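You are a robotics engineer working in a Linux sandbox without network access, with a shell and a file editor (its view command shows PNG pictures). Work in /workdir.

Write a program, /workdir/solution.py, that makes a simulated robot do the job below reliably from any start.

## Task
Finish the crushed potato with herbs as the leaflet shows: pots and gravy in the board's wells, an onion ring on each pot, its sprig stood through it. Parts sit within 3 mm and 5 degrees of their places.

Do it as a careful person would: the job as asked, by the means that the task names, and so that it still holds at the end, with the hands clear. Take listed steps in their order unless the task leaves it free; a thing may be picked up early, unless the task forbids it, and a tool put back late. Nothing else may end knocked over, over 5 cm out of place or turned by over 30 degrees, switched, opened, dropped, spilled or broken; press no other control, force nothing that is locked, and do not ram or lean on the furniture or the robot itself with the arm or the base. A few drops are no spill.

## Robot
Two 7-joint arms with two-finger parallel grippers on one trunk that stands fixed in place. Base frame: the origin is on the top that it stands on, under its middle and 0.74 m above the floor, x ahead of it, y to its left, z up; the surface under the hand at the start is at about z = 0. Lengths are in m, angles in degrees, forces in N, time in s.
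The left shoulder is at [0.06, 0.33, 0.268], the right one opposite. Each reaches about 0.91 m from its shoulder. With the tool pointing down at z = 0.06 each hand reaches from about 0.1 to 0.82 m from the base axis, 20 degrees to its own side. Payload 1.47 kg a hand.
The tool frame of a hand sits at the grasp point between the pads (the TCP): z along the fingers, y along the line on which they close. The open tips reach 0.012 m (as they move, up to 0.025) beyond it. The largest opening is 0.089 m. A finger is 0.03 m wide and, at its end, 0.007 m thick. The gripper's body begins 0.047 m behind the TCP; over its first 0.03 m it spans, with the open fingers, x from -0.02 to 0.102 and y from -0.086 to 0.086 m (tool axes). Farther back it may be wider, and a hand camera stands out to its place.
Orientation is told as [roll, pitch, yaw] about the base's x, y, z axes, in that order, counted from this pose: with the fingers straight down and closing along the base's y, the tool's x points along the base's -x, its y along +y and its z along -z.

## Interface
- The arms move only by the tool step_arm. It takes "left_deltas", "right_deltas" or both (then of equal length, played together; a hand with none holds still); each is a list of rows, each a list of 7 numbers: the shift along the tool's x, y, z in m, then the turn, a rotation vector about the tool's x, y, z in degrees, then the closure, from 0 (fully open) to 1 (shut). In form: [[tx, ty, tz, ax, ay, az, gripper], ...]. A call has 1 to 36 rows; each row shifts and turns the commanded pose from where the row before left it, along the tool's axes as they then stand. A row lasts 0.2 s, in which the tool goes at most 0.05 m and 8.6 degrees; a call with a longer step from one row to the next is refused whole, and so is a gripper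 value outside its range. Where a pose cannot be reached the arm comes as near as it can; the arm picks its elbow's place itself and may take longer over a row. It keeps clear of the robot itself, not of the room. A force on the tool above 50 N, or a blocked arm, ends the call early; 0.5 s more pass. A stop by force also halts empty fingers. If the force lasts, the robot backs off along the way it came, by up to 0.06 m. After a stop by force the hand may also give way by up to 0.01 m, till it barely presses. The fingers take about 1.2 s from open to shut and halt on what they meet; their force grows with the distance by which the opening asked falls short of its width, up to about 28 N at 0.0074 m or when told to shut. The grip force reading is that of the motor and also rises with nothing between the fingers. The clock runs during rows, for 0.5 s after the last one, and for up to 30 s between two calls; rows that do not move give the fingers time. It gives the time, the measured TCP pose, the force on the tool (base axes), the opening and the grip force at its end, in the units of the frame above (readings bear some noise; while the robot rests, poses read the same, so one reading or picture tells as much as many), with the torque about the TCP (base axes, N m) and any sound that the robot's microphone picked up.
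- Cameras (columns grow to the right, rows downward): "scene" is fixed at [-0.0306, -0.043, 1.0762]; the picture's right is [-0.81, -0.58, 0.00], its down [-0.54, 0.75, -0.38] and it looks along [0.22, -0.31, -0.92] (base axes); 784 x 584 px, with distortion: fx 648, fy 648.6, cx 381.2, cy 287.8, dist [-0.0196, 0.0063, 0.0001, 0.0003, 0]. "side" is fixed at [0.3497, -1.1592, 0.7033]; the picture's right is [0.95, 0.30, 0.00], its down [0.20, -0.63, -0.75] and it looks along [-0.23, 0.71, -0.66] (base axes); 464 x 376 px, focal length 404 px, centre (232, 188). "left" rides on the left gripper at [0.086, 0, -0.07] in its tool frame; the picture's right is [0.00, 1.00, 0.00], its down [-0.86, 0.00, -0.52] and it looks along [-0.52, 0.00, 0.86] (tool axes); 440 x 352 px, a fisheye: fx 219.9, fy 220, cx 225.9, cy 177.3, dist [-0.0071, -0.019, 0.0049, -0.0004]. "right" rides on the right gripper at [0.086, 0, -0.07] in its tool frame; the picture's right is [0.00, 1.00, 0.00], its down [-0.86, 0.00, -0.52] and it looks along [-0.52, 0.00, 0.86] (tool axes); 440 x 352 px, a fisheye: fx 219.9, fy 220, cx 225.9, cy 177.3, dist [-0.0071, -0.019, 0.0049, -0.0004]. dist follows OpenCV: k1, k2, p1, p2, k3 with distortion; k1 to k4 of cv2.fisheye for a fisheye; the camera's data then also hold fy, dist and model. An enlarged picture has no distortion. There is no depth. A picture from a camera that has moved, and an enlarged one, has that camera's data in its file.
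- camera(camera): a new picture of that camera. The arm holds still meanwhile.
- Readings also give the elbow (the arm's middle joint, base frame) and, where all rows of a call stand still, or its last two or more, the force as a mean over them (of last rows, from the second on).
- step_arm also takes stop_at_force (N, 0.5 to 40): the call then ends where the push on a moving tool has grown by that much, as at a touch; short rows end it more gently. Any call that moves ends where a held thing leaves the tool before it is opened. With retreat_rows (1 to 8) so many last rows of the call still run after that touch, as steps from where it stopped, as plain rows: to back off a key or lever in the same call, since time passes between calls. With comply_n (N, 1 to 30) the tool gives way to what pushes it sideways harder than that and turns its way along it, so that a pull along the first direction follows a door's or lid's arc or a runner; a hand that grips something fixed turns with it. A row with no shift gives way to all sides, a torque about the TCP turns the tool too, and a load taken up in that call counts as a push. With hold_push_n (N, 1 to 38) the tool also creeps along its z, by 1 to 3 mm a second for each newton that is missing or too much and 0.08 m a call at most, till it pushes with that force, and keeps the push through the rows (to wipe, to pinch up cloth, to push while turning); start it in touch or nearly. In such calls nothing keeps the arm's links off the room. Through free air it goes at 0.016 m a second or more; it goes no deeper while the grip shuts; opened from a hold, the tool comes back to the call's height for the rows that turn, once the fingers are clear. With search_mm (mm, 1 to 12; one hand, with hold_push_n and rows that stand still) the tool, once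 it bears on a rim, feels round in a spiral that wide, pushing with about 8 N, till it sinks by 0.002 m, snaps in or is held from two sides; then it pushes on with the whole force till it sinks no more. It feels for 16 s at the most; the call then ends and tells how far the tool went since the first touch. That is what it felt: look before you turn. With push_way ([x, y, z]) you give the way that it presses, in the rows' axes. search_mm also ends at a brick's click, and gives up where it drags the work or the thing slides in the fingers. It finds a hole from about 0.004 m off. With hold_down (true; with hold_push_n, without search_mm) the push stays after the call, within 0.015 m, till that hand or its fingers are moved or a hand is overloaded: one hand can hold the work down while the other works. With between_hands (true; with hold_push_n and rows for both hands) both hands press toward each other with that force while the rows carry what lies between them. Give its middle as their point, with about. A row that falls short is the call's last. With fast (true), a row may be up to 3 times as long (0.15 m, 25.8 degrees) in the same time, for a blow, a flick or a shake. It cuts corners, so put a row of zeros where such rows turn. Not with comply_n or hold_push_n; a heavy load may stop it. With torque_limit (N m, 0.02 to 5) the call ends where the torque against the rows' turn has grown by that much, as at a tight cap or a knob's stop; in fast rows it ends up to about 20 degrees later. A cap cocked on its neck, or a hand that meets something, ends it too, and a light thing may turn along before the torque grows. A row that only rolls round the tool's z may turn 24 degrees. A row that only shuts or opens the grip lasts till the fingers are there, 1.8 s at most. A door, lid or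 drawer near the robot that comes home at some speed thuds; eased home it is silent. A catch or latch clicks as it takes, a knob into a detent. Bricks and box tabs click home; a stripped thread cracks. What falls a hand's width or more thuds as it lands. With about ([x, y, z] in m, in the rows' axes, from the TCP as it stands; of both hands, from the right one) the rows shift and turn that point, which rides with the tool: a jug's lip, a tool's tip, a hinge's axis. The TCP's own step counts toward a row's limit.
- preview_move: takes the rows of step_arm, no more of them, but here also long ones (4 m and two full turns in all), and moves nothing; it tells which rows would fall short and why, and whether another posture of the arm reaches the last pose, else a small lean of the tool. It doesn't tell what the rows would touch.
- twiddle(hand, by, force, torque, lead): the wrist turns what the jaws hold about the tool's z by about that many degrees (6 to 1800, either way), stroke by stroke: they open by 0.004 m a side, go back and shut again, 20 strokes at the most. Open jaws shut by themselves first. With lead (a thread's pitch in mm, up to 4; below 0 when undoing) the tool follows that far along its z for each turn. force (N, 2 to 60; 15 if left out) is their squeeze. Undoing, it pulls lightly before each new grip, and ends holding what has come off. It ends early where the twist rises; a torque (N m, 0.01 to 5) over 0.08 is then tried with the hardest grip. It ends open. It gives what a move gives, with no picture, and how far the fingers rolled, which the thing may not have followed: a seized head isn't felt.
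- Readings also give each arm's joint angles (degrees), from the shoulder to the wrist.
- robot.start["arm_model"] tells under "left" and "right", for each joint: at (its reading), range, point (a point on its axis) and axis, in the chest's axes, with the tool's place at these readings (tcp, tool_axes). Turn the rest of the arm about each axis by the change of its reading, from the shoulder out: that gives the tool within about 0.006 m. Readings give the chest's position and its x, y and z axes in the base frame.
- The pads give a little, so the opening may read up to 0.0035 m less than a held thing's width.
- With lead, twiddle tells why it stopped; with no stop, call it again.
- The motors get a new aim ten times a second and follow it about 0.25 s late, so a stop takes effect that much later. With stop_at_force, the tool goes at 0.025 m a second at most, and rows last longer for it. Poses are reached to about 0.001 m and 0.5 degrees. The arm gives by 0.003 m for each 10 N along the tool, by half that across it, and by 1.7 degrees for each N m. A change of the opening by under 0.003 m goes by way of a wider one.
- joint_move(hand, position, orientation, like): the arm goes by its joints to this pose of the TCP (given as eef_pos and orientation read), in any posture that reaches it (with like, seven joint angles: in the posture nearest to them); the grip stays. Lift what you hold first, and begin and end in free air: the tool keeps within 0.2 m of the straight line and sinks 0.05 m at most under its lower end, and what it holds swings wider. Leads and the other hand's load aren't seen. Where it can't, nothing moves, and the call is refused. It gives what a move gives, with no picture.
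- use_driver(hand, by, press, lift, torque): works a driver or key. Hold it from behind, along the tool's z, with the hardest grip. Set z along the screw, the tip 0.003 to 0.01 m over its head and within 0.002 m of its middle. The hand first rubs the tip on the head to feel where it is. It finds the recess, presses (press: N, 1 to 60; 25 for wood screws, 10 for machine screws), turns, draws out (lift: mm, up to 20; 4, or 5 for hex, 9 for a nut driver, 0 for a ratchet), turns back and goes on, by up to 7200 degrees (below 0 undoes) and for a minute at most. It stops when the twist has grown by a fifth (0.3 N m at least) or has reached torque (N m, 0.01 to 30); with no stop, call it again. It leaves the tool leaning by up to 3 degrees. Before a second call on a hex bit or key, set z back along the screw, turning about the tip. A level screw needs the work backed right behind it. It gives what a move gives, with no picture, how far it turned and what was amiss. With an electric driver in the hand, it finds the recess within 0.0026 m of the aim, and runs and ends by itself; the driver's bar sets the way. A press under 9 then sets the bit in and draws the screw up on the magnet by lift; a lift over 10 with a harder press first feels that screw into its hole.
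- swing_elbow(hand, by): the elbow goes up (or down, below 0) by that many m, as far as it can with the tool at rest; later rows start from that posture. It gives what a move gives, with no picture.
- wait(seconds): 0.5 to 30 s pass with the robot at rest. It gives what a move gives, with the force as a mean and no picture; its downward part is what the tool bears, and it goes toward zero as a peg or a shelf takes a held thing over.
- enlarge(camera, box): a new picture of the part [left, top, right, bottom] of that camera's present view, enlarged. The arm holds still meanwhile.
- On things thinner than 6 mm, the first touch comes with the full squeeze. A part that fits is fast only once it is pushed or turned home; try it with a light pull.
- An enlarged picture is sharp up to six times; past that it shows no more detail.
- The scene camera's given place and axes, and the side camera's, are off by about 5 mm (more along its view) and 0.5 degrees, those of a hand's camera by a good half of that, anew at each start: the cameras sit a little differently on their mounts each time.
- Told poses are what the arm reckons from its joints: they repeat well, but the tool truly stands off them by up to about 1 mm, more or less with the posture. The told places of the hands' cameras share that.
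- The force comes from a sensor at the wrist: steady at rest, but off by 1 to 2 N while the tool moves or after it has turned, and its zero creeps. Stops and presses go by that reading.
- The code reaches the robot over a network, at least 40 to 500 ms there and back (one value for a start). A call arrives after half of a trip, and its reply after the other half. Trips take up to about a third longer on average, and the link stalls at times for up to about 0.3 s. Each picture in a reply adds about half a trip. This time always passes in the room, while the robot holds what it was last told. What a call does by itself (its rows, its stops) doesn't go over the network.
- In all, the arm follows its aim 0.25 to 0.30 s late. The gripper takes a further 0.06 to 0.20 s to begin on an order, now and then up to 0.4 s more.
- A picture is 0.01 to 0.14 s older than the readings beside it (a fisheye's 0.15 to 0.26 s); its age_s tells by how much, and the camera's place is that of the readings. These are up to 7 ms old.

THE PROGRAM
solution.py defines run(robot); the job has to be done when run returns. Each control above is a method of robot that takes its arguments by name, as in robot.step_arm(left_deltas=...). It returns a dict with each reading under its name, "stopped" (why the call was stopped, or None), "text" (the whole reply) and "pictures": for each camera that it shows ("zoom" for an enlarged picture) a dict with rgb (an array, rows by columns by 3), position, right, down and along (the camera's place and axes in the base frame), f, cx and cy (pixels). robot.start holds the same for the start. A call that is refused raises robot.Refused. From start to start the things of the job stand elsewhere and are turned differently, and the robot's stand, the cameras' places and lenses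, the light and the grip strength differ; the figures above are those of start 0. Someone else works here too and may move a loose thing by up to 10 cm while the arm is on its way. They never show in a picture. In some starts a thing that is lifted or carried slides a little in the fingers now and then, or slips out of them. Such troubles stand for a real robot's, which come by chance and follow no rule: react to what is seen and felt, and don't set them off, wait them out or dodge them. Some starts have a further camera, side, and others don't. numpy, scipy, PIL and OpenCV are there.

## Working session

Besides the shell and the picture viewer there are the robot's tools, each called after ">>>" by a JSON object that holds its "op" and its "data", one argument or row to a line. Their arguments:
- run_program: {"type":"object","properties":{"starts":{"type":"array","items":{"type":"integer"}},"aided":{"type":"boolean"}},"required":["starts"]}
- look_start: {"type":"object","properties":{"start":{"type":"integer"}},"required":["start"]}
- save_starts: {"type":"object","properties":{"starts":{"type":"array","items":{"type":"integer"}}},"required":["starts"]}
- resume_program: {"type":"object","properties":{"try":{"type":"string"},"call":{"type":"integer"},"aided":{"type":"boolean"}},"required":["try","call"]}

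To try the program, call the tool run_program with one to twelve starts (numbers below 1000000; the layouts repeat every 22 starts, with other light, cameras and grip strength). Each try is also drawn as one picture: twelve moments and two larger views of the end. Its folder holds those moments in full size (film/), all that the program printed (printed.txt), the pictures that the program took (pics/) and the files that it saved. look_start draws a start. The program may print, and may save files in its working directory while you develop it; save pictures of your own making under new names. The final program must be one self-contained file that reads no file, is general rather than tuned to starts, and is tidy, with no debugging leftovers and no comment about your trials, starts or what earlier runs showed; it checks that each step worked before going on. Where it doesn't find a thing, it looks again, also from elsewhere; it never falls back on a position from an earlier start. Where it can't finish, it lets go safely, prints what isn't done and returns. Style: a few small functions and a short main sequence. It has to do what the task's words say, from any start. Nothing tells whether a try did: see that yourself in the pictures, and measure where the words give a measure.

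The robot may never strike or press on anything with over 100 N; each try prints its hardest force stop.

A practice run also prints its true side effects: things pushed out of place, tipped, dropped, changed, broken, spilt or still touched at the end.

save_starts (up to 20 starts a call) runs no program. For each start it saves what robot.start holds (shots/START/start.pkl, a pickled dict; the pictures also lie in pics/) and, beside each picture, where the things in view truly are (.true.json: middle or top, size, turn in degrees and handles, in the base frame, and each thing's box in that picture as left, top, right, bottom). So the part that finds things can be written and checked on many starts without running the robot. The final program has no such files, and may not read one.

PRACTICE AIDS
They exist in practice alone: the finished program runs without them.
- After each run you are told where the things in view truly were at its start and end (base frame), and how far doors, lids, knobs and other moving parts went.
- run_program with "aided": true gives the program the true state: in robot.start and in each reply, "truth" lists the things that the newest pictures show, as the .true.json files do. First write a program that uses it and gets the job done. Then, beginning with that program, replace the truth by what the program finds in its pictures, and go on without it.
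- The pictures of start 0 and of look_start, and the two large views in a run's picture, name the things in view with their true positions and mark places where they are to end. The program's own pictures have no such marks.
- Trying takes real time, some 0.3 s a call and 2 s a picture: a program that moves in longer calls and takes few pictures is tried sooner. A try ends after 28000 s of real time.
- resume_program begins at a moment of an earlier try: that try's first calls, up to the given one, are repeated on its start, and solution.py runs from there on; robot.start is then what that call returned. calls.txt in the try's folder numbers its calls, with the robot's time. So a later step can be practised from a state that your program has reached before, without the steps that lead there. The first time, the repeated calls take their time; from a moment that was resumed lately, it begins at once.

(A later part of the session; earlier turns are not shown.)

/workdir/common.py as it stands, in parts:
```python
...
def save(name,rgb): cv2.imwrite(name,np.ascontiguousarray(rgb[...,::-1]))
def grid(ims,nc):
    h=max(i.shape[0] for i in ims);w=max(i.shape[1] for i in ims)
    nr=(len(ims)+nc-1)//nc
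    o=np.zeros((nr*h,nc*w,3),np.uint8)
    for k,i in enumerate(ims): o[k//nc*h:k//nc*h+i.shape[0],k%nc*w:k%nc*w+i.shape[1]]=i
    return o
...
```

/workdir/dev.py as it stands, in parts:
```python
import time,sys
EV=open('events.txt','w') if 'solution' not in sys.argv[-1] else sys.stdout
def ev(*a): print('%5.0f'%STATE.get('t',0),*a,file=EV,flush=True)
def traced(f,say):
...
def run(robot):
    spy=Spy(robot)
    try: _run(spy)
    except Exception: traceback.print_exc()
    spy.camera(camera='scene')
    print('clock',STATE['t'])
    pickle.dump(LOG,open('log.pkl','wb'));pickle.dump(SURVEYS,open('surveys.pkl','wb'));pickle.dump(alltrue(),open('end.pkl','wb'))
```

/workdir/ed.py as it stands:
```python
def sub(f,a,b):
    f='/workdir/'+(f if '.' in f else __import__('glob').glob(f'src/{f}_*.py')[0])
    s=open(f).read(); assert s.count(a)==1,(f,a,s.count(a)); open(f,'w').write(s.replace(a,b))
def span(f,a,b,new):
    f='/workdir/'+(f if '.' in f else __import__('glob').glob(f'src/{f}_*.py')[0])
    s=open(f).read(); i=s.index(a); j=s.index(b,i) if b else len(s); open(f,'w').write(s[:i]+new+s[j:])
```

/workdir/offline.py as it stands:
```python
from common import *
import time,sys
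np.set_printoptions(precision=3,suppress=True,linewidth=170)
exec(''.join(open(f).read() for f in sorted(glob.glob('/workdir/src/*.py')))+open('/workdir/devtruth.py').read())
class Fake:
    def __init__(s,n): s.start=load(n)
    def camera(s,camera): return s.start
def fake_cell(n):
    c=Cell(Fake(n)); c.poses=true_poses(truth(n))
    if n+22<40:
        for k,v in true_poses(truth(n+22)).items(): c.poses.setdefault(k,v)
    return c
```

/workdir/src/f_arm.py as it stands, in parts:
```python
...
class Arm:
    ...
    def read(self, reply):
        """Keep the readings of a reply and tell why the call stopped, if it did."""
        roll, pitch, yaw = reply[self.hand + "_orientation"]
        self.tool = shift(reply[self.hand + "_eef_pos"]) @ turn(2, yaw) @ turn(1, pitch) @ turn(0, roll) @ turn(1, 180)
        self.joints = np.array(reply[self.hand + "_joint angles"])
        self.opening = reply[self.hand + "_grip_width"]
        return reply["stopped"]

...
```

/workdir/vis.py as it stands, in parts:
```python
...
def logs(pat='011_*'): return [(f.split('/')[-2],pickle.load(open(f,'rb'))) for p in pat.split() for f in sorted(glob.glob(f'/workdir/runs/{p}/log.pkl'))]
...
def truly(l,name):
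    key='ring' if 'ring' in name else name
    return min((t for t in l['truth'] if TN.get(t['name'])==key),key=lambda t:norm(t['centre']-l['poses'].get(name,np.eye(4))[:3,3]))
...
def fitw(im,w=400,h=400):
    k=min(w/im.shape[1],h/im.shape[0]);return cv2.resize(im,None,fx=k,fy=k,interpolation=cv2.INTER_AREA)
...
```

>>> {"op": "run_program", "data": {
  "starts": [66,67,68,69,70,71],
  "aided": true
}}

```text
start 66: the program ran to its end; ended at 1419 s after 707 calls; force stops 0; side effects: none; picture: runs/027_start66/film.png
truly, at the start (base frame, m): tasting board middle [0.232, -0.28, 0.015], turned -90.0 degrees; red potato pot middle [0.503, 0.053, 0.023], turned -98.0 degrees; onion ring middle [0.135, -0.681, 0.012], turned -45.0 degrees; parsley sprig middle [0.362, -0.359, 0.017], turned 123.0 degrees; black potato pot middle [0.369, -0.035, 0.023], turned -87.0 degrees; onion ring middle [0.3, -0.757, 0.006], turned -36.0 degrees; purple basil sprig middle [0.418, -0.584, 0.016], turned -137.0 degrees; blue potato pot middle [0.256, -0.029, 0.023], turned -78.0 degrees; onion ring middle [0.366, -0.445, 0.006], turned -33.0 degrees; rosemary sprig middle [0.293, -0.531, 0.058], turned -96.0 degrees; gravy pourer middle [0.12, -0.063, 0.03], turned 67.0 degrees; garnish slate middle [0.096, -0.615, 0.003], turned -66.0 degrees; herb stand middle [0.286, -0.588, 0.014], turned -96.0 degrees; leaflet middle [0.561, -0.275, 0.133], turned -86.0 degrees; sea salt box middle [0.077, -1.085, 0.009], turned -84.0 degrees; gravy stock box middle [0.177, -1.075, 0.009], turned -84.0 degrees
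truly, at the end (base frame, m): tasting board middle [0.232, -0.28, 0.015], turned -90.0 degrees; red potato pot middle [0.232, -0.154, 0.041], turned -154.0 degrees; onion ring middle [0.232, -0.335, 0.069], turned 36.0 degrees; parsley sprig middle [0.234, -0.155, 0.079], turned -76.0 degrees; black potato pot middle [0.232, -0.246, 0.041], turned -126.0 degrees; onion ring middle [0.232, -0.246, 0.069], turned 43.0 degrees; purple basil sprig middle [0.233, -0.246, 0.081], turned -47.0 degrees; blue potato pot middle [0.232, -0.335, 0.041], turned -150.0 degrees; onion ring middle [0.233, -0.154, 0.069], turned 79.0 degrees; rosemary sprig middle [0.234, -0.336, 0.09], turned 87.0 degrees; gravy pourer middle [0.232, -0.42, 0.048], turned -87.0 degrees; garnish slate middle [0.097, -0.615, 0.003], turned -66.0 degrees; steel cross middle [0.224, 0.625, 0.009], turned -82.0 degrees; skewer middle [0.354, 0.663, 0.081], turned -90.0 degrees; skewer middle [0.354, 0.623, 0.081], turned -90.0 degrees; skewer middle [0.354, 0.583, 0.081], turned -90.0 degrees
0 share 0.62') cpu 3
 1137 choose_move ('rosemary', 'right', np.float64(1.0), True) cpu 1
 1152 pick ('rosemary', 0.0224) cpu 1
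 1169 sight_in_hand (np.True_, 'at [ 0.234 -0.332  0.108] lean 1 | err [0.1 0.1 0.1] tilt 0.0 share 0.84') cpu 4
 1177 lower (True, np.float64(0.3)) cpu 0
 1184 put  cpu 5
 1195 inspect ('right', 'rosemary', 'seat [0.2 0.4 0. ] lean 2.0 yaw -0.0 | err [-0.3  0.4 -0.4] tilt 2.0 share 0.68') cpu 3
 1195 choose_move ('parsley', None, inf, True) cpu 1
 1204   !! inspect the parsley is not where it was
Setback: the parsley is not where it was
 1247 find_all [] cpu 16
 1247 choose_move ('parsley', 'right', np.float64(0.4), True) cpu 2
 1271 inspect ('right', 'parsley', 'seat [-0.2  0.2  0.1] lean 4.1 yaw 0.1 | err [ 1.   0.1 -0. ] tilt 5.0 share 0.65') cpu 2
 1271 choose_move ('parsley', 'right', np.float64(0.5), True) cpu 1
 1287 pick ('parsley', 0.0336) cpu 0
 1305 sight_in_hand (np.True_, 'at [ 0.232 -0.153  0.108] lean 1 | err [ 0.4  0.3 -0.3] tilt 1.0 share 0.74') cpu 5
 1313 lower (True, np.float64(0.0)) cpu 0
 1319 put  cpu 6
 1329 inspect ('right', 'parsley', 'seat [0.8 0.3 0. ] lean 0.9 yaw -0.0 | err [-0.7  0.5  0.1] tilt 2.0 share 0.54') cpu 2
 1339 inspect ('right', 'red pot', 'seat [-0.7 -0.9 -0.1] lean 0.0 yaw 0.1 | err [-0.6  0.4 -0.6] tilt 0.0 share 0.70') cpu 3
 1350 inspect ('right', 'black pot', 'seat [ 0.3 -1.   0.1] lean 0.0 yaw 0.1 | err [-0.6  1.6 -0.4] tilt 0.0 share 0.75') cpu 4
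 1358 inspect ('right', 'blue pot', 'seat [-0.2 -0.   0.4] lean 0.0 yaw 0.1 | err [ 0.3  0.4 -0.2] tilt 0.0 share 0.87') cpu 2
 1365 inspect ('right', 'gravy', 'seat [-0.2 -0.5  0.3] lean 0.1 yaw 3.2 | err [-0.1  0.6 -0.3] tilt 0.0 share 0.98') cpu 3
 1374 inspect ('right', 'first ring', 'seat [-0.3  0.6 -0.1] lean 0.0 yaw -0.0 | err [-0.   0.3 -0.2] tilt 0.0 share 0.89') cpu 4
 1385 inspect ('right', 'second ring', 'seat [-0.1  0.3  0.1] lean 0.0 yaw 0.0 | err [0.4 0.9 0.1] tilt 0.0 share 0.88') cpu 4
 1393 inspect ('right', 'third ring', 'seat [ 0.8  0.2 -0.9] lean 0.0 yaw -0.0 | err [ 0.6 -0.  -0.6] tilt 0.0 share 0.85') cpu 3
 1400 inspect ('right', 'basil', 'seat [0.3 0.6 0. ] lean 1.5 yaw -0.0 | err [-0.1  0.4  0.1] tilt 2.0 share 0.76') cpu 2
 1406 inspect ('right', 'parsley', 'seat [1.  0.3 0. ] lean 0.5 yaw -0.0 | err [-1.3 -0.1 -0.1] tilt 2.0 share 0.64') cpu 2
 1413 inspect ('right', 'rosemary', 'seat [0.3 0.5 0. ] lean 1.9 yaw -0.0 | err [-0.8  0.4 -0.2] tilt 2.0 share 0.65') cpu 2
All parts sit in their places.
clock 1418.9

start 67: the program ran to its end; ended at 1040 s after 496 calls; force stops 0; side effects: none; picture: runs/027_start67/film.png
truly, at the start (base frame, m): tasting board middle [0.264, -0.305, 0.015], turned -94.0 degrees; red potato pot middle [0.046, -0.129, 0.023], turned -141.0 degrees; onion ring middle [0.431, -0.402, 0.006], turned -88.0 degrees; parsley sprig middle [0.444, -0.698, 0.017], turned 25.0 degrees; black potato pot middle [0.395, -0.218, 0.023], turned -149.0 degrees; onion ring middle [0.422, -0.484, 0.006], turned -33.0 degrees; purple basil sprig middle [0.456, -0.59, 0.016], turned 178.0 degrees; blue potato pot middle [0.409, 0.016, 0.023], turned 59.0 degrees; onion ring middle [0.143, -0.587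, 0.006], turned 72.0 degrees; rosemary sprig middle [0.332, -0.591, 0.058], turned -87.0 degrees; gravy pourer middle [0.186, -0.064, 0.03], turned 155.0 degrees; garnish slate middle [0.252, -0.647, 0.003], turned -90.0 degrees; herb stand middle [0.334, -0.648, 0.014], turned -87.0 degrees; leaflet middle [0.602, -0.399, 0.133], turned -91.0 degrees
truly, at the end (base frame, m): tasting board middle [0.264, -0.305, 0.015], turned -94.0 degrees; red potato pot middle [0.272, -0.18, 0.041], turned -79.0 degrees; onion ring middle [0.272, -0.18, 0.069], turned -6.0 degrees; parsley sprig middle [0.27, -0.182, 0.079], turned -180.0 degrees; black potato pot middle [0.265, -0.269, 0.041], turned -174.0 degrees; onion ring middle [0.261, -0.36, 0.069], turned 8.0 degrees; purple basil sprig middle [0.265, -0.271, 0.081], turned -94.0 degrees; blue potato pot middle [0.261, -0.36, 0.041], turned -12.0 degrees; onion ring middle [0.265, -0.269, 0.069], turned 131.0 degrees; rosemary sprig middle [0.261, -0.362, 0.09], turned -19.0 degrees; gravy pourer middle [0.255, -0.444, 0.048], turned -94.0 degrees; garnish slate middle [0.252, -0.647, 0.003], turned -90.0 degrees; steel cross middle [0.274, 0.575, 0.009], turned -82.0 degrees; herb stand middle [0.334, -0.648, 0.014], turned -87.0 degrees
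, inf, True) cpu 2
  774 choose_move ('rosemary', 'right', np.float64(0.5), True) cpu 1
  793 inspect ('right', 'rosemary', 'at [ 0.331 -0.59   0.006] lean 1 | err [-0.5 -0.1 -0.5] tilt 1.0 share 1.00') cpu 2
  793 choose_move ('rosemary', 'right', np.float64(0.5), True) cpu 1
  812 pick ('rosemary', 0.0229) cpu 1
  832 sight_in_hand (np.True_, 'at [ 0.258 -0.36   0.11 ] lean 1 | err [-0.3 -0.3  0.7] tilt 1.0 share 0.99') cpu 4
  840 lower (True, np.float64(-0.4)) cpu 0
  847 put  cpu 4
  862 inspect ('right', 'rosemary', 'seat [ 0.5 -0.   0. ] lean 1.9 yaw 0.0 | err [-0.8 -0.5  0.7] tilt 3.0 share 0.77') cpu 3
  862 choose_move ('basil', None, inf, True) cpu 2
  872 inspect ('right', 'basil', 'at [ 0.454 -0.633  0.016] lean 90 | err [-0.9  0.  -0.4] tilt 90.0 share 1.00') cpu 3
  872 choose_move ('basil', 'right', np.float64(3.9), True) cpu 1
  890 pick ('basil', 0.0333) cpu 1
  920 sight_in_hand (np.True_, 'at [ 0.269 -0.271  0.111] lean 1 | err [ 1.4 -0.9  1.4] tilt 1.0 share 0.67') cpu 3
  928 lower (True, np.float64(0.1)) cpu 0
  935 put  cpu 4
  947 inspect ('right', 'basil', 'seat [0.7 0.1 0. ] lean 1.5 yaw -0.0 | err [ 0.2 -0.   1.1] tilt 2.0 share 0.71') cpu 3
  954 inspect ('right', 'red pot', 'seat [ 0.6 -1.  -0.3] lean 0.1 yaw 0.1 | err [-0.7 -0.5  0.5] tilt 0.0 share 0.77') cpu 3
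  964 inspect ('right', 'black pot', 'seat [-1.2 -2.4 -0.8] lean 0.1 yaw 0.2 | err [-0.5  0.5 -0.1] tilt 0.0 share 0.76') cpu 4
  971 inspect ('right', 'blue pot', 'seat [ 0.4  0.1 -0.2] lean 0.1 yaw -0.0 | err [-0.8 -0.1  0.5] tilt 0.0 share 0.87') cpu 3
  979 inspect ('right', 'gravy', 'seat [-0.5 -0.5 -0.5] lean 0.1 yaw 0.1 | err [-0.7 -0.3  0.2] tilt 0.0 share 0.98') cpu 3
  990 inspect ('right', 'first ring', 'seat [-0.5 -0.7  0.2] lean 0.0 yaw -0.0 | err [-0.7 -0.2  1.1] tilt 0.0 share 0.91') cpu 4
 1000 inspect ('right', 'second ring', 'seat [ 0.6  0.2 -0.6] lean 0.0 yaw -0.0 | err [ 0.1 -0.8 -0.1] tilt 0.0 share 0.87') cpu 4
 1008 inspect ('right', 'third ring', 'seat [ 0.1 -0.4 -1. ] lean 0.0 yaw 0.0 | err [-0.9  0.   0. ] tilt 0.0 share 0.88') cpu 3
 1016 inspect ('right', 'basil', 'seat [0.7 0.1 0. ] lean 1.4 yaw -0.0 | err [-0.1 -0.1  0.6] tilt 2.0 share 0.63') cpu 2
 1023 inspect ('right', 'parsley', 'seat [ 0.3 -0.2  0. ] lean 2.5 yaw 0.0 | err [0.4 0.2 0.9] tilt 4.0 share 0.60') cpu 2
 1033 inspect ('right', 'rosemary', 'seat [ 0.5 -0.   0. ] lean 2.1 yaw 0.0 | err [-0.7 -0.4  0.5] tilt 3.0 share 0.87') cpu 2
All parts sit in their places.
clock 1039.2

start 68: the program ran to its end; ended at 863 s after 469 calls; force stops 0; side effects: none; picture: runs/027_start68/film.png
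truly, at the start (base frame, m): tasting board middle [0.262, 0.008, 0.015], turned -91.0 degrees; red potato pot middle [0.423, 0.064, 0.023], turned 79.0 degrees; onion ring middle [0.11, -0.22, 0.006], turned -119.0 degrees; parsley sprig middle [0.169, -0.405, 0.017], turned -13.0 degrees; black potato pot middle [0.336, 0.252, 0.023], turned -64.0 degrees; onion ring middle [0.298, -0.544, 0.006], turned 86.0 degrees; purple basil sprig middle [0.399, -0.156, 0.016], turned 134.0 degrees; blue potato pot middle [0.213, 0.301, 0.023], turned -70.0 degrees; onion ring middle [0.273, -0.352, 0.012], turned 81.0 degrees; rosemary sprig middle [0.385, -0.309, 0.058], turned -90.0 degrees; gravy pourer middle [0.148, 0.084, 0.03], turned -14.0 degrees; leaflet middle [0.583, -0.028, 0.133], turned -94.0 degrees; herb stand middle [0.385, -0.366, 0.014], turned -90.0 degrees; garnish slate middle [0.267, -0.361, 0.003], turned -94.0 degrees
truly, at the end (base frame, m): tasting board middle [0.262, 0.008, 0.015], turned -91.0 degrees; red potato pot middle [0.265, 0.133, 0.041], turned 98.0 degrees; onion ring middle [0.263, 0.042, 0.069], turned -143.0 degrees; parsley sprig middle [0.265, 0.135, 0.079], turned -92.0 degrees; black potato pot middle [0.263, 0.044, 0.041], turned -99.0 degrees; onion ring middle [0.263, 0.133, 0.069], turned -180.0 degrees; purple basil sprig middle [0.262, 0.042, 0.081], turned -123.0 degrees; blue potato pot middle [0.26, -0.046, 0.041], turned -118.0 degrees; onion ring middle [0.26, -0.046, 0.069], turned 165.0 degrees; rosemary sprig middle [0.262, -0.048, 0.09], turned -20.0 degrees; gravy pourer middle [0.259, -0.132, 0.048], turned -92.0 degrees; sea salt box middle [0.127, -0.835, 0.009], turned -84.0 degrees; gravy stock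 box middle [0.227, -0.825, 0.009], turned -84.0 degrees; steel cross middle [0.274, 0.875, 0.009], turned -82.0 degrees; post sleeve middle [0.402, 0.748, 0.101], turned -90.0 degrees; herb rub tin middle [0.327, -0.83, 0.009], turned -90.0 degrees
) cpu 1
  638 pick ('parsley', 0.035) cpu 1
  662 sight_in_hand (np.True_, 'at [0.264 0.132 0.107] lean 0 | err [-0.  -0.4  1.7] tilt 0.0 share 0.92') cpu 5
  668 lower (False, np.float64(21.8)) cpu 0
  posture differs [ 25. -91.   7. 145.  20.  99.  62.] [ 71. -54.   6. 128. 175. -78. -78.]
  686 sight_in_hand (np.True_, 'at [0.263 0.132 0.104] lean 1 | err [-1.1 -0.8 -0. ] tilt 0.0 share 0.95') cpu 5
  694 lower (True, np.float64(0.5)) cpu 0
  699 put  cpu 10
  710 inspect ('right', 'parsley', 'seat [-0.5 -0.2  0. ] lean 1.8 yaw -0.0 | err [-1.8 -0.6 -0.7] tilt 2.0 share 0.65') cpu 2
  710 choose_move ('rosemary', 'right', np.float64(0.3), True) cpu 1
  721 inspect ('right', 'rosemary', 'at [ 0.383 -0.31   0.006] lean 1 | err [-1.1 -1.3 -0.5] tilt 1.0 share 1.00') cpu 2
  721 choose_move ('rosemary', 'right', np.float64(0.3), True) cpu 2
  736 pick ('rosemary', 0.0228) cpu 1
  746 sight_in_hand (np.True_, 'at [ 0.259 -0.046  0.109] lean 1 | err [-0.6 -0.5 -0. ] tilt 1.0 share 0.95') cpu 4
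  754 lower (True, np.float64(-0.6)) cpu 0
  760 put  cpu 4
  771 inspect ('right', 'rosemary', 'seat [0.4 1.  0. ] lean 0.4 yaw -0.0 | err [-1.8 -0.1  0.3] tilt 2.0 share 0.83') cpu 2
  776 inspect ('right', 'blue pot', 'seat [-0.2 -0.3  0.3] lean 0.1 yaw -29.9 | err [-1.3 -1.2 -0.3] tilt 0.0 share 0.81') cpu 3
  783 inspect ('right', 'gravy', 'seat [-0.3  0.5 -0.2] lean 0.1 yaw -0.2 | err [-0.9 -0.2 -0.8] tilt 0.0 share 0.97') cpu 2
  792 inspect ('right', 'third ring', 'seat [-0.4  0.  -0.8] lean 0.0 yaw 60.0 | err [-0.7 -0.4 -0.7] tilt 0.0 share 0.87') cpu 3
  801 inspect ('right', 'rosemary', 'seat [0.1 0.8 0. ] lean 1.2 yaw -0.0 | err [-1.7 -0.2 -0.3] tilt 2.0 share 0.59') cpu 2
  815 inspect ('left', 'red pot', 'seat [0.6 0.2 0.5] lean 0.2 yaw 0.1 | err [-0.3 -1.4 -0.4] tilt 0.0 share 0.83') cpu 3
  825 inspect ('left', 'black pot', 'seat [-1.1  1.3  0.9] lean 0.2 yaw -119.8 | err [ 1.2 -0.8  0.3] tilt 0.0 share 0.75') cpu 3
  834 inspect ('left', 'first ring', 'seat [ 0.7 -1.6 -0.5] lean 0.0 yaw 74.8 | err [ 0.2 -0.9 -0.3] tilt 0.0 share 0.87') cpu 4
  842 inspect ('left', 'second ring', 'seat [-1.   1.2  0.1] lean 0.0 yaw 15.0 | err [ 0.7 -0.7  0.8] tilt 0.0 share 0.90') cpu 4
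  849 inspect ('left', 'basil', 'seat [0.1 0.8 0. ] lean 1.1 yaw -0.0 | err [-0.2 -0.1  0.7] tilt 2.0 share 0.72') cpu 2
  856 inspect ('left', 'parsley', 'seat [-1.2  0.   0. ] lean 0.1 yaw 0.0 | err [ 0.1 -0.   0.1] tilt 2.0 share 0.71') cpu 2
All parts sit in their places.
clock 863.2

start 69: the program ran to its end; ended at 1932 s after 822 calls; force stops 0; side effects: none; picture: runs/027_start69/film.png
truly, at the start (base frame, m): tasting board middle [0.257, 0.05, 0.015], turned -88.0 degrees; red potato pot middle [0.21, 0.385, 0.023], turned 19.0 degrees; onion ring middle [0.168, -0.311, 0.011], turned -63.0 degrees; parsley sprig middle [0.461, -0.103, 0.017], turned -176.0 degrees; black potato pot middle [0.403, 0.166, 0.023], turned -97.0 degrees; onion ring middle [0.389, -0.033, 0.006], turned 86.0 degrees; purple basil sprig middle [0.116, -0.183, 0.016], turned -149.0 degrees; blue potato pot middle [0.408, 0.041, 0.023], turned 63.0 degrees; onion ring middle [0.451, -0.404, 0.006], turned 166.0 degrees; rosemary sprig middle [0.358, -0.193, 0.058], turned -90.0 degrees; gravy pourer middle [0.302, 0.368, 0.03], turned -47.0 degrees; leaflet middle [0.577, 0.17, 0.133], turned -88.0 degrees; herb stand middle [0.357, -0.25, 0.014], turned -90.0 degrees; garnish slate middle [0.225, -0.258, 0.003], turned -105.0 degrees
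truly, at the end (base frame, m): tasting board middle [0.257, 0.05, 0.015], turned -88.0 degrees; red potato pot middle [0.254, 0.175, 0.041], turned 8.0 degrees; onion ring middle [0.259, -0.005, 0.069], turned -25.0 degrees; parsley sprig middle [0.254, 0.173, 0.079], turned -99.0 degrees; black potato pot middle [0.256, 0.086, 0.041], turned -101.0 degrees; onion ring middle [0.258, 0.084, 0.069], turned 94.0 degrees; purple basil sprig middle [0.256, 0.084, 0.081], turned -89.0 degrees; blue potato pot middle [0.258, -0.005, 0.041], turned 80.0 degrees; onion ring middle [0.254, 0.175, 0.069], turned -120.0 degrees; rosemary sprig middle [0.26, -0.006, 0.09], turned -50.0 degrees; gravy pourer middle [0.261, -0.09, 0.048], turned -88.0 degrees; sea salt box middle [0.127, -0.735, 0.009], turned -84.0 degrees; gravy stock box middle [0.227, -0.725, 0.009], turned -84.0 degrees; herb rub tin middle [0.327, -0.73, 0.009], turned -90.0 degrees; post sleeve middle [0.402, 0.848, 0.101], turned -90.0 degrees
at64(0.5), True) cpu 2
 1485   !! inspect it does not stand in its pot
Setback: it does not stand in its pot
 1537 find_all [] cpu 16
 1537 choose_move ('rosemary', 'right', np.float64(0.5), True) cpu 2
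 1564   !! inspect it does not stand in its pot
Setback: it does not stand in its pot
 1614 find_all [] cpu 17
 1614 choose_move ('rosemary', 'left', np.float64(0.5), True) cpu 2
 1652 inspect ('left', 'rosemary', 'seat [0.5 0.8 0. ] lean 0.7 yaw -0.0 | err [-0.9 -0.  -0.4] tilt 2.0 share 0.57') cpu 3
 1676 inspect ('right', 'blue pot', 'seat [ 0.6 -0.2  0.5] lean 0.0 yaw -0.1 | err [-0.5 -1.1 -0. ] tilt 0.0 share 0.84') cpu 4
 1686 inspect ('right', 'gravy', 'seat [-0.2  0.5  0.2] lean 0.0 yaw 0.4 | err [-0.1 -0.2 -0.4] tilt 0.0 share 0.97') cpu 3
 1695 inspect ('right', 'third ring', 'seat [-0.8  1.1 -0.9] lean 0.0 yaw 0.0 | err [ 0.   0.  -0.4] tilt 0.0 share 0.87') cpu 3
 1707   !! inspect it does not stand in its pot
Setback: it does not stand in its pot
 1757 find_all [] cpu 15
 1757 choose_move ('rosemary', 'left', np.float64(0.5), True) cpu 2
 1795 inspect ('left', 'rosemary', 'seat [0.5 0.9 0. ] lean 0.6 yaw -0.0 | err [-0.8 -0.2 -0.4] tilt 2.0 share 0.54') cpu 3
 1818 inspect ('right', 'blue pot', 'seat [ 0.6 -0.1  0.4] lean 0.0 yaw -0.1 | err [-0.5 -1.2 -0.1] tilt 0.0 share 0.83') cpu 4
 1828 inspect ('right', 'gravy', 'seat [-0.2  0.4  0.2] lean 0.0 yaw 0.4 | err [-0.3 -0.2 -0.4] tilt 0.0 share 0.97') cpu 3
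 1836 inspect ('right', 'third ring', 'seat [-0.9  0.8 -0.7] lean 0.0 yaw 0.0 | err [-0.5  0.5 -0.3] tilt 0.0 share 0.85') cpu 3
 1848 inspect ('right', 'rosemary', 'seat [0.6 1.  0. ] lean 0.0 yaw -0.0 | err [-1.6 -0.4  0.1] tilt 2.0 share 0.47') cpu 2
 1871 inspect ('left', 'red pot', 'seat [-0.3 -0.  -0.4] lean 0.0 yaw -0.3 | err [-1.1 -0.6 -0.8] tilt 0.0 share 0.70') cpu 4
 1882 inspect ('left', 'black pot', 'seat [-0.8  0.5  0.2] lean 0.0 yaw -0.2 | err [ 0.  -1.1 -0.1] tilt 0.0 share 0.86') cpu 3
 1892 inspect ('left', 'first ring', 'seat [-0.3  0.5  0.7] lean 0.0 yaw 0.0 | err [ 1.1 -0.5  0.6] tilt 0.0 share 0.88') cpu 4
 1902 inspect ('left', 'second ring', 'seat [ 1.7  1.  -0.2] lean 0.0 yaw -0.0 | err [-0.2 -0.5  0.1] tilt 0.0 share 0.90') cpu 4
 1914 inspect ('left', 'basil', 'seat [ 0.4 -0.3  0. ] lean 2.0 yaw 0.0 | err [-0.4 -0.4  0.2] tilt 2.0 share 0.63') cpu 2
 1922 inspect ('left', 'parsley', 'seat [ 0.9 -0.3  0. ] lean 0.7 yaw 0.0 | err [-0.6  0.4 -0.2] tilt 2.0 share 0.54') cpu 2
All parts sit in their places.
clock 1931.3

start 70: the program ran to its end; ended at 967 s after 490 calls; force stops 0; side effects: none; picture: runs/027_start70/film.png
truly, at the start (base frame, m): tasting board middle [0.345, 0.156, 0.015], turned -96.0 degrees; red potato pot middle [0.191, 0.307, 0.023], turned 91.0 degrees; onion ring middle [0.227, -0.07, 0.012], turned -115.0 degrees; parsley sprig middle [0.152, -0.167, 0.017], turned -19.0 degrees; black potato pot middle [0.344, 0.395, 0.023], turned -91.0 degrees; onion ring middle [0.309, -0.306, 0.006], turned -55.0 degrees; purple basil sprig middle [0.2, 0.045, 0.016], turned -142.0 degrees; blue potato pot middle [0.207, 0.144, 0.023], turned 110.0 degrees; onion ring middle [0.119, -0.036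, 0.006], turned -101.0 degrees; rosemary sprig middle [0.396, -0.097, 0.058], turned -103.0 degrees; gravy pourer middle [0.214, 0.479, 0.03], turned -122.0 degrees; leaflet middle [0.572, 0.13, 0.133], turned -97.0 degrees; herb stand middle [0.383, -0.152, 0.014], turned -103.0 degrees; garnish slate middle [0.252, -0.147, 0.003], turned -90.0 degrees
truly, at the end (base frame, m): tasting board middle [0.345, 0.156, 0.015], turned -96.0 degrees; red potato pot middle [0.357, 0.28, 0.041], turned 113.0 degrees; onion ring middle [0.34, 0.099, 0.069], turned -80.0 degrees; parsley sprig middle [0.355, 0.279, 0.079], turned -138.0 degrees; black potato pot middle [0.349, 0.191, 0.041], turned -178.0 degrees; onion ring middle [0.35, 0.19, 0.069], turned 2.0 degrees; purple basil sprig middle [0.351, 0.19, 0.081], turned -49.0 degrees; blue potato pot middle [0.34, 0.101, 0.041], turned 81.0 degrees; onion ring middle [0.356, 0.279, 0.069], turned -77.0 degrees; rosemary sprig middle [0.338, 0.099, 0.09], turned -74.0 degrees; gravy pourer middle [0.332, 0.016, 0.048], turned -96.0 degrees; sea salt box middle [0.127, -0.635, 0.009], turned -84.0 degrees; gravy stock box middle [0.227, -0.625, 0.009], turned -84.0 degrees; herb rub tin middle [0.327, -0.63, 0.009], turned -90.0 degrees
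ick ('basil', 0.0328) cpu 2
  700 sight_in_hand (np.True_, 'at [0.358 0.193 0.11 ] lean 6 | err [-0.6 -0.2  0.2] tilt 4.0 share 0.58') cpu 5
  708 lower (True, np.float64(1.1)) cpu 0
  713 put  cpu 10
  726 inspect ('left', 'basil', 'seat [-0.4  0.1  0. ] lean 2.3 yaw 0.0 | err [-0.4 -1.7 -0.4] tilt 4.0 share 0.82') cpu 2
  726 choose_move ('parsley', None, inf, True) cpu 3
  744 inspect ('right', 'parsley', 'at [ 0.164 -0.128  0.017] lean 90 | err [-0.8  0.   0.1] tilt 90.0 share 1.00') cpu 5
  744 choose_move ('parsley', 'right', np.float64(6.9), False) cpu 26
  785 pick ('parsley', 0.0347) cpu 1
  793 lower (True, np.float64(1.6)) cpu 0
  796 put  cpu 0
  804 inspect ('right', 'parsley', 'at [0.136 0.108 0.017] lean 90 | err [-0.1 -0.2 -0.4] tilt 90.0 share 1.00') cpu 3
  804 choose_move ('parsley', 'right', np.float64(4.5), True) cpu 2
  823 pick ('parsley', 0.0347) cpu 1
  847 sight_in_hand (np.True_, 'at [0.356 0.278 0.107] lean 1 | err [ 0.3 -0.6  0.5] tilt 0.0 share 0.74') cpu 4
  855 lower (True, np.float64(0.3)) cpu 0
  860 put  cpu 5
  871 inspect ('right', 'parsley', 'seat [ 0.8 -0.6  0. ] lean 0.6 yaw 0.0 | err [ 1.  -0.3 -0.3] tilt 2.0 share 0.57') cpu 2
  886 inspect ('left', 'red pot', 'seat [ 1.2 -0.7 -0.7] lean 0.1 yaw 0.3 | err [-0.6 -2.4 -1. ] tilt 0.0 share 0.75') cpu 4
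  894 inspect ('left', 'black pot', 'seat [-0.6 -0.6 -0.6] lean 0.1 yaw -104.3 | err [-1.6 -1.2 -0.9] tilt 0.0 share 0.67') cpu 3
  901 inspect ('left', 'blue pot', 'seat [ 0.9  0.  -0.1] lean 0.1 yaw 150.7 | err [-0.8 -2.2 -0.4] tilt 0.0 share 0.85') cpu 3
  908 inspect ('left', 'gravy', 'seat [ 0.8  0.5 -0.4] lean 0.1 yaw 0.2 | err [ 0.  -1.8 -0.7] tilt 0.0 share 0.98') cpu 3
  919 inspect ('left', 'first ring', 'seat [ 0.  -0.7  0.2] lean 0.0 yaw 29.9 | err [ 0.4 -0.3 -0.2] tilt 0.0 share 0.82') cpu 4
  932 inspect ('left', 'second ring', 'seat [-1.   0.9 -0.6] lean 0.0 yaw -75.2 | err [-0.9 -2.  -1. ] tilt 0.0 share 0.89') cpu 5
  940 inspect ('left', 'third ring', 'seat [-0.9 -1.  -0.6] lean 0.0 yaw 164.9 | err [-0.2 -0.2 -0.6] tilt 0.0 share 0.83') cpu 3
  946 inspect ('left', 'basil', 'seat [-0.2  0.1  0. ] lean 2.9 yaw 0.0 | err [-0.7 -1.  -0.4] tilt 4.0 share 0.97') cpu 2
  952 inspect ('left', 'parsley', 'seat [ 0.5 -0.6  0. ] lean 1.3 yaw 0.0 | err [-0.1 -1.3 -0.4] tilt 2.0 share 0.63') cpu 2
  960 inspect ('left', 'rosemary', 'seat [-0.8  0.   0. ] lean 1.1 yaw 0.0 | err [-0.3 -0.3 -0.3] tilt 2.0 share 0.76') cpu 2
All parts sit in their places.
clock 967.0

start 71: the program ran to its end; ended at 853 s after 437 calls; force stops 0; side effects: tp ring2 on the floor; picture: runs/027_start71/film.png
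truly, at the start (base frame, m): tasting board middle [0.226, -0.337, 0.015], turned 100.0 degrees; red potato pot middle [0.092, -0.075, 0.023], turned -26.0 degrees; onion ring middle [0.43, -0.562, 0.006], turned 93.0 degrees; parsley sprig middle [0.384, -0.475, 0.017], turned 62.0 degrees; black potato pot middle [0.511, -0.011, 0.023], turned -74.0 degrees; onion ring middle [0.378, -0.794, 0.006], turned -106.0 degrees; purple basil sprig middle [0.259, -0.654, 0.022], turned 179.0 degrees; blue potato pot middle [0.234, 0.012, 0.023], turned -161.0 degrees; onion ring middle [0.093, -0.541, 0.006], turned -101.0 degrees; rosemary sprig middle [0.357, -0.61, 0.058], turned -90.0 degrees; gravy pourer middle [0.382, -0.277, 0.03], turned -70.0 degrees; leaflet middle [0.584, -0.346, 0.133], turned -86.0 degrees; garnish slate middle [0.265, -0.678, 0.003], turned -97.0 degrees; herb stand middle [0.356, -0.667, 0.014], turned -90.0 degrees
truly, at the end (base frame, m): tasting board middle [0.226, -0.337, 0.015], turned 100.0 degrees; red potato pot middle [0.248, -0.46, 0.041], turned -54.0 degrees; onion ring middle [0.233, -0.373, 0.069], turned 143.0 degrees; parsley sprig middle [0.356, -0.444, 0.027], turned 78.0 degrees; black potato pot middle [0.233, -0.372, 0.041], turned -137.0 degrees; onion ring middle [0.218, -0.283, 0.069], turned -50.0 degrees; purple basil sprig middle [0.233, -0.374, 0.081], turned -79.0 degrees; blue potato pot middle [0.216, -0.283, 0.041], turned -163.0 degrees; onion ring middle [-0.406, -0.519, -0.722], turned -48.0 degrees; rosemary sprig middle [0.357, -0.61, 0.058], turned -90.0 degrees; gravy pourer middle [0.202, -0.199, 0.048], turned 100.0 degrees; garnish slate middle [0.265, -0.678, 0.003], turned -97.0 degrees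; steel cross middle [0.274, 0.575, 0.009], turned -82.0 degrees; herb stand middle [0.356, -0.667, 0.014], turned -90.0 degrees
  ] lean 0 | err [0.  1.3 0. ] tilt 0.0 share 0.99') cpu 2
  622 choose_move ('third ring', 'right', np.float64(1.7), True) cpu 1
  638 pick ('third ring', 0.0363) cpu 1
  643 sight_in_hand (np.True_, 'at [ 0.215 -0.281  0.133] lean 1 | err [-1.3  0.  -0.8] tilt 0.0 share 0.95') cpu 1
  649 lower (True, np.float64(-2.0)) cpu 0
  652 put  cpu 1
  656 inspect ('right', 'third ring', 'seat [-0.2 -1.9 -0.8] lean 0.2 yaw -44.9 | err [-0.1  1.1  0.3] tilt 0.0 share 0.95') cpu 3
  656 choose_move ('basil', 'right', np.float64(3.8), True) cpu 2
  666 inspect ('right', 'basil', 'at [ 0.258 -0.696  0.021] lean 90 | err [ 0.   0.8 -0.7] tilt 90.0 share 0.72') cpu 3
  666 choose_move ('basil', 'right', np.float64(4.0), True) cpu 2
  685 pick ('basil', 0.0329) cpu 1
REFUSED joint_move it found no way there; nothing moved {'hand': 'right', 'position': array([ 0.376, -0.619,  0.211]), 'orientation': array([-30.659,  28.156, 106.082]), 'like': array([-42.061, -23.473,   0.936, 156.294,  57.676,  14.71 , -27.4  ])}
  714 sight_in_hand (np.True_, 'at [ 0.238 -0.371  0.11 ] lean 4 | err [-0.8  1.  -0.1] tilt 4.0 share 0.67') cpu 5
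  722 lower (True, np.float64(-0.6)) cpu 0
  727 put  cpu 6
  738 inspect ('right', 'basil', 'seat [-0.2  0.   0. ] lean 2.9 yaw 0.0 | err [-0.1  0.1  0.9] tilt 3.0 share 0.55') cpu 3
  738 choose_move ('parsley', 'right', np.float64(5.4), True) cpu 2
  747 inspect ('right', 'parsley', 'at [ 0.349 -0.455  0.016] lean 90 | err [ 0.8  0.5 -1.2] tilt 90.0 share 1.00') cpu 3
  747 choose_move ('parsley', 'right', np.float64(5.4), True) cpu 1
  763 pick ('parsley', 0.0347) cpu 1
  795 sight_in_hand (np.False_, 'at [ 0.249 -0.46   0.109] lean 0 | err [-37.6 -18.2  -8.9] tilt 106.0 share 0.15') cpu 4
  805 sight_in_hand (np.False_, 'at [ 0.249 -0.46   0.109] lean 0 | err [-37.6 -18.2  -8.9] tilt 106.0 share 0.11') cpu 2
  818 sight_in_hand (np.False_, 'at [ 0.249 -0.46   0.109] lean 0 | err [-37.6 -18.2  -8.9] tilt 106.0 share 0.19') cpu 3
  824 lower (False, np.float64(-6.1)) cpu 0
  826   !! put the parsley does not go down into its place
Setback: the parsley does not go down into its place
Setback: no free spot for the parsley
Setback: no free spot for the parsley
Setback: no free spot for the parsley
Setback: no free spot for the parsley
Setback: no free spot for the parsley
Setback: no free spot for the parsley
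Setback: no free spot for the parsley
Setback: no free spot for the parsley
  SOUND 852.8 thud, thud
Not done: parsley, rosemary
clock 852.8
```

```bash
cd /workdir && python - <<'EOF'
from ed import *
sub('dev.py',"""EV=open('events.txt','w') if 'solution' not in sys.argv[-1] else sys.stdout
def ev(*a): print('%5.0f'%STATE.get('t',0),*a,file=EV,flush=True)""","""import builtins,re
def ev(*a):
    with open('events.txt','a') as f: builtins.print('%5.0f'%STATE.get('t',0),re.sub(r"np.float64|np\\.|[(),']|(?<= ) +","",' '.join(map(str,a))),file=f)
print=ev""")
sub('dev.py',"    print('clock',STATE['t'])\n","")
EOF
cat s0.txt s1.txt; grep -n -E '!!|Setback|REFUSED|STOP|SOUND|differs|False' runs/027_*/printed.txt | cut -c1-200 | grep -v 'no free spot'
```

```text
0.32 0.82 44 rosemary 74/63 2,0
0.84 0.30 46 parsley 105/53 3,52|rosemary 67/53 2,0
0.85 0.29 48 rosemary 86/64 2,0|basil 108/11 2,44
0.76 0.27 50 parsley 125/57 3,44|rosemary 73/56 3,0|basil 112/18 5,5
0.30 0.83 52 parsley 122/51 2,36|rosemary 66/54 3,0
0.32 0.82 54 third ring 97/19 5,0
0.28 0.88 56 parsley 91/37 6,52|basil 117/41 3,45
0.27 0.78 58 basil 121/27 2,37
0.31 0.83 60 black pot 73/65 1,0|rosemary 72/56 1,0|basil 108/ 1 3,49
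0.77 0.27 62 red pot 66/35 5,0|black pot 61/49 1,0|parsley 105/56 6,4
0.84 0.31 64 parsley 100/56 5,85|rosemary 57/53 4,0|basil 91/ 4 3,45
0.86 0.32 45 rosemary 59/54 4,0
0.29 0.81 47 third ring 51/18 5,0|rosemary 78/78 169,72|basil 83/24 2,49
0.25 0.78 49 gravy 71/71 329,0|rosemary 68/62 2,0|basil 119/86 4,1
0.77 0.24 51 parsley 96/78 3,5|rosemary 81/54 6,0
0.83 0.28 53 parsley 108/63 3,58|basil 108/16 2,49
0.84 0.27 55 rosemary 83/46 5,0
0.84 0.28 57 gravy 68/61 4,0|rosemary 62/40 5,0|basil 90/49 3,37
0.85 0.28 59 gravy 77/50 6,0
0.77 0.29 61 rosemary 74/68 2,0|basil 133/82 7,5
0.36 0.85 63 basil 115/14 3,49
0.80 0.29 65 black pot 77/61 1,0|parsley 117/84 2,1
runs/027_start66/printed.txt:30:  278 sight_in_hand (np.False_, 'at [ 0.232 -0.42   0.086] lean 0 | err [-0.3 -1.5 -0.1] tilt 0.0 share 0.32') cpu 1
runs/027_start66/printed.txt:93:  770 choose_move ('parsley', 'right', np.float64(4.9), False) cpu 34
runs/027_start66/printed.txt:100:  posture differs [ 63. -88.   3. 141. -25.  96.  -6.] [ -11.  -60.   -1.  123. -161.  -80.  110.]
runs/027_start66/printed.txt:101:REFUSED joint_move it found no way there; nothing moved {'hand': 'right', 'position': array([0.239, 0.016, 0.542]), 'orientation': array([ 88.624,   0.889, -37.946]), 
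runs/027_start66/printed.txt:102:REFUSED joint_move it found no way there; nothing moved {'hand': 'right', 'position': array([0.239, 0.016, 0.542]), 'orientation': array([ 88.624,   0.889, -37.946]), 
runs/027_start66/printed.txt:103:REFUSED joint_move it found no way there; nothing moved {'hand': 'right', 'position': array([0.239, 0.016, 0.542]), 'orientation': array([ 88.624,   0.889, -37.946]), 
runs/027_start66/printed.txt:113: 1002   !! inspect it does not stand in its pot
runs/027_start66/printed.txt:114:Setback: it does not stand in its pot
runs/027_start66/printed.txt:132: 1204   !! inspect the parsley is not where it was
runs/027_start66/printed.txt:133:Setback: the parsley is not where it was
runs/027_start67/printed.txt:78:  638   !! inspect it does not stand in its pot
runs/027_start67/printed.txt:79:Setback: it does not stand in its pot
runs/027_start68/printed.txt:13:  141   !! pick the black pot has been moved
runs/027_start68/printed.txt:14:Setback: the black pot has been moved
runs/027_start68/printed.txt:37:  344 lower (False, np.float64(8.5)) cpu 0
runs/027_start68/printed.txt:79:  668 lower (False, np.float64(21.8)) cpu 0
runs/027_start68/printed.txt:80:  posture differs [ 25. -91.   7. 145.  20.  99.  62.] [ 71. -54.   6. 128. 175. -78. -78.]
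runs/027_start69/printed.txt:6:  posture differs [ 39. -19.   1. 151.  -1.  67.  -3.] [-26. -39.   2. 168.   5.  70.   7.]
runs/027_start69/printed.txt:7:  STOP 123.5 stopped (left hand): the held thing left the tool; the commanded pose is now the measured one
runs/027_start69/printed.txt:8:  124   !! put stopped (left hand): the held thing left the tool; the commanded pose is now the measured one
runs/027_start69/printed.txt:9:Setback: stopped (left hand): the held thing left the tool; the commanded pose is now the measured one
runs/027_start69/printed.txt:81:  799   !! inspect it does not stand in its pot
runs/027_start69/printed.txt:82:Setback: it does not stand in its pot
runs/027_start69/printed.txt:95:  980   !! inspect it does not stand in its pot
runs/027_start69/printed.txt:96:Setback: it does not stand in its pot
runs/027_start69/printed.txt:112: 1248   !! inspect it does not stand in its pot
runs/027_start69/printed.txt:113:Setback: it does not stand in its pot
runs/027_start69/printed.txt:116: 1332   !! inspect it does not stand in its pot
runs/027_start69/printed.txt:117:Setback: it does not stand in its pot
runs/027_start69/printed.txt:120: 1410   !! inspect it does not stand in its pot
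runs/027_start69/printed.txt:121:Setback: it does not stand in its pot
runs/027_start69/printed.txt:124: 1485   !! inspect it does not stand in its pot
runs/027_start69/printed.txt:125:Setback: it does not stand in its pot
runs/027_start69/printed.txt:128: 1564   !! inspect it does not stand in its pot
runs/027_start69/printed.txt:129:Setback: it does not stand in its pot
runs/027_start69/printed.txt:136: 1707   !! inspect it does not stand in its pot
runs/027_start69/printed.txt:137:Setback: it does not stand in its pot
runs/027_start70/printed.txt:13:  STOP 141.2 stopped in row 4 (left hand): the held thing left the tool; the commanded pose is now the measured one
runs/027_start70/printed.txt:14:  141   !! pick the black pot slipped out of the fingers
runs/027_start70/printed.txt:15:Setback: the black pot slipped out of the fingers
runs/027_start70/printed.txt:78:  570 choose_move ('basil', 'right', np.float64(5.2), False) cpu 21
runs/027_start70/printed.txt:91:  744 choose_move ('parsley', 'right', np.float64(6.9), False) cpu 26
runs/027_start71/printed.txt:27:  230   !! inspect the gravy is not where it was
runs/027_start71/printed.txt:28:Setback: the gravy is not where it was
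runs/027_start71/printed.txt:31:  302   !! inspect the gravy is not where it was
runs/027_start71/printed.txt:32:Setback: the gravy is not where it was
runs/027_start71/printed.txt:35:  378   !! inspect the gravy is not where it was
runs/027_start71/printed.txt:36:Setback: the gravy is not where it was
runs/027_start71/printed.txt:80:REFUSED joint_move it found no way there; nothing moved {'hand': 'right', 'position': array([ 0.376, -0.619,  0.211]), 'orientation': array([-30.659,  28.156, 106.082])
runs/027_start71/printed.txt:89:  795 sight_in_hand (np.False_, 'at [ 0.249 -0.46   0.109] lean 0 | err [-37.6 -18.2  -8.9] tilt 106.0 share 0.15') cpu 4
runs/027_start71/printed.txt:90:  805 sight_in_hand (np.False_, 'at [ 0.249 -0.46   0.109] lean 0 | err [-37.6 -18.2  -8.9] tilt 106.0 share 0.11') cpu 2
runs/027_start71/printed.txt:91:  818 sight_in_hand (np.False_, 'at [ 0.249 -0.46   0.109] lean 0 | err [-37.6 -18.2  -8.9] tilt 106.0 share 0.19') cpu 3
runs/027_start71/printed.txt:92:  824 lower (False, np.float64(-6.1)) cpu 0
runs/027_start71/printed.txt:93:  826   !! put the parsley does not go down into its place
runs/027_start71/printed.txt:94:Setback: the parsley does not go down into its place
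runs/027_start71/printed.txt:103:  SOUND 852.8 thud, thud
```

```bash
cd /workdir && cat > t.py <<'EOF'
exec(open('vis.py').read())
(n,L),=logs('027_start71')
ims=[]
for l in L:
    if l['t']>740 and l['name']=='parsley':
        print(l['t'],l['tag'],l['share'],[ (v[0]['hand'],v[0]['opening']) for v in l['views']],truly(l,'parsley')['centre'],truly(l,'parsley')['tilt'],l['tools'][1][:3,3])
        for v in l['views']:
            if not any(v[0]['rgb'] is i for i in ims): ims.append(v[0]['rgb'])
save('o.png',grid([fitw(i,400,330) for i in ims[:12]],4))
EOF
python t.py; tail -90 runs/027_start71/calls.txt | cut -c1-150 | head -70
```

```text
746.6 gauge 1.0 [('right', 0.0476), ('right', 0.0476)] [0.384, -0.475, 0.017] 90 [ 0.373 -0.475  0.121]
746.6 gauge 1.0 [('right', 0.0476), ('right', 0.0476)] [0.384, -0.475, 0.017] 90 [ 0.373 -0.475  0.121]
753.7 recheck 1.0 [('right', 0.0504)] [0.384, -0.475, 0.017] 90 [ 0.407 -0.486  0.102]
794.8 sight_in_hand 0.14942528735632185 [('left', 0.0888), ('left', 0.0888)] [0.286, -0.442, 0.159] 106 [ 0.234 -0.467  0.175]
805.3 sight_in_hand 0.10810810810810811 [('left', 0.0888), ('left', 0.0888)] [0.286, -0.442, 0.159] 106 [ 0.234 -0.467  0.175]
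817.6 sight_in_hand 0.19021739130434784 [('left', 0.0888), ('left', 0.0888)] [0.286, -0.442, 0.159] 106 [ 0.234 -0.467  0.175]
347 697.9 s joint_move
348 699.0 s joint_move
349 700.2 s joint_move
350 700.3 s enlarge
351 700.4 s enlarge
352 704.3 s joint_move
353 706.7 s joint_move
354 708.4 s joint_move
355 710.0 s joint_move
356 710.1 s enlarge
357 713.5 s joint_move
358 713.6 s enlarge
359 716.7 s step_arm
360 717.5 s step_arm
361 721.5 s step_arm
362 722.3 s step_arm
363 723.1 s step_arm
364 724.2 s step_arm
365 725.6 s step_arm
366 727.0 s step_arm
367 729.0 s joint_move
368 731.2 s joint_move
369 733.5 s joint_move
370 735.2 s joint_move
371 735.3 s enlarge
372 737.2 s joint_move
373 738.4 s joint_move
374 738.5 s enlarge
375 743.5 s joint_move
376 743.6 s enlarge
377 746.6 s joint_move
378 746.7 s enlarge
379 751.3 s step_arm
380 753.7 s joint_move
381 753.8 s enlarge
382 755.0 s step_arm
383 759.6 s step_arm
384 761.3 s step_arm
385 762.7 s step_arm
386 766.4 s joint_move
387 767.5 s joint_move
388 768.6 s joint_move
389 769.7 s joint_move
390 770.9 s joint_move
391 772.0 s joint_move
392 773.1 s joint_move
393 774.2 s joint_move
394 775.7 s joint_move
395 777.4 s joint_move
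396 777.5 s enlarge
397 777.7 s enlarge
398 780.9 s joint_move
399 783.8 s joint_move
400 785.1 s joint_move
401 786.4 s joint_move
402 786.5 s enlarge
403 791.5 s joint_move
404 794.8 s joint_move
405 794.9 s enlarge
406 796.8 s enlarge
407 797.0 s enlarge
408 797.6 s enlarge
409 802.3 s joint_move
410 805.3 s joint_move
411 805.4 s enlarge
412 806.6 s enlarge
413 806.8 s enlarge
414 808.8 s joint_move
415 810.0 s joint_move
416 810.1 s enlarge
```

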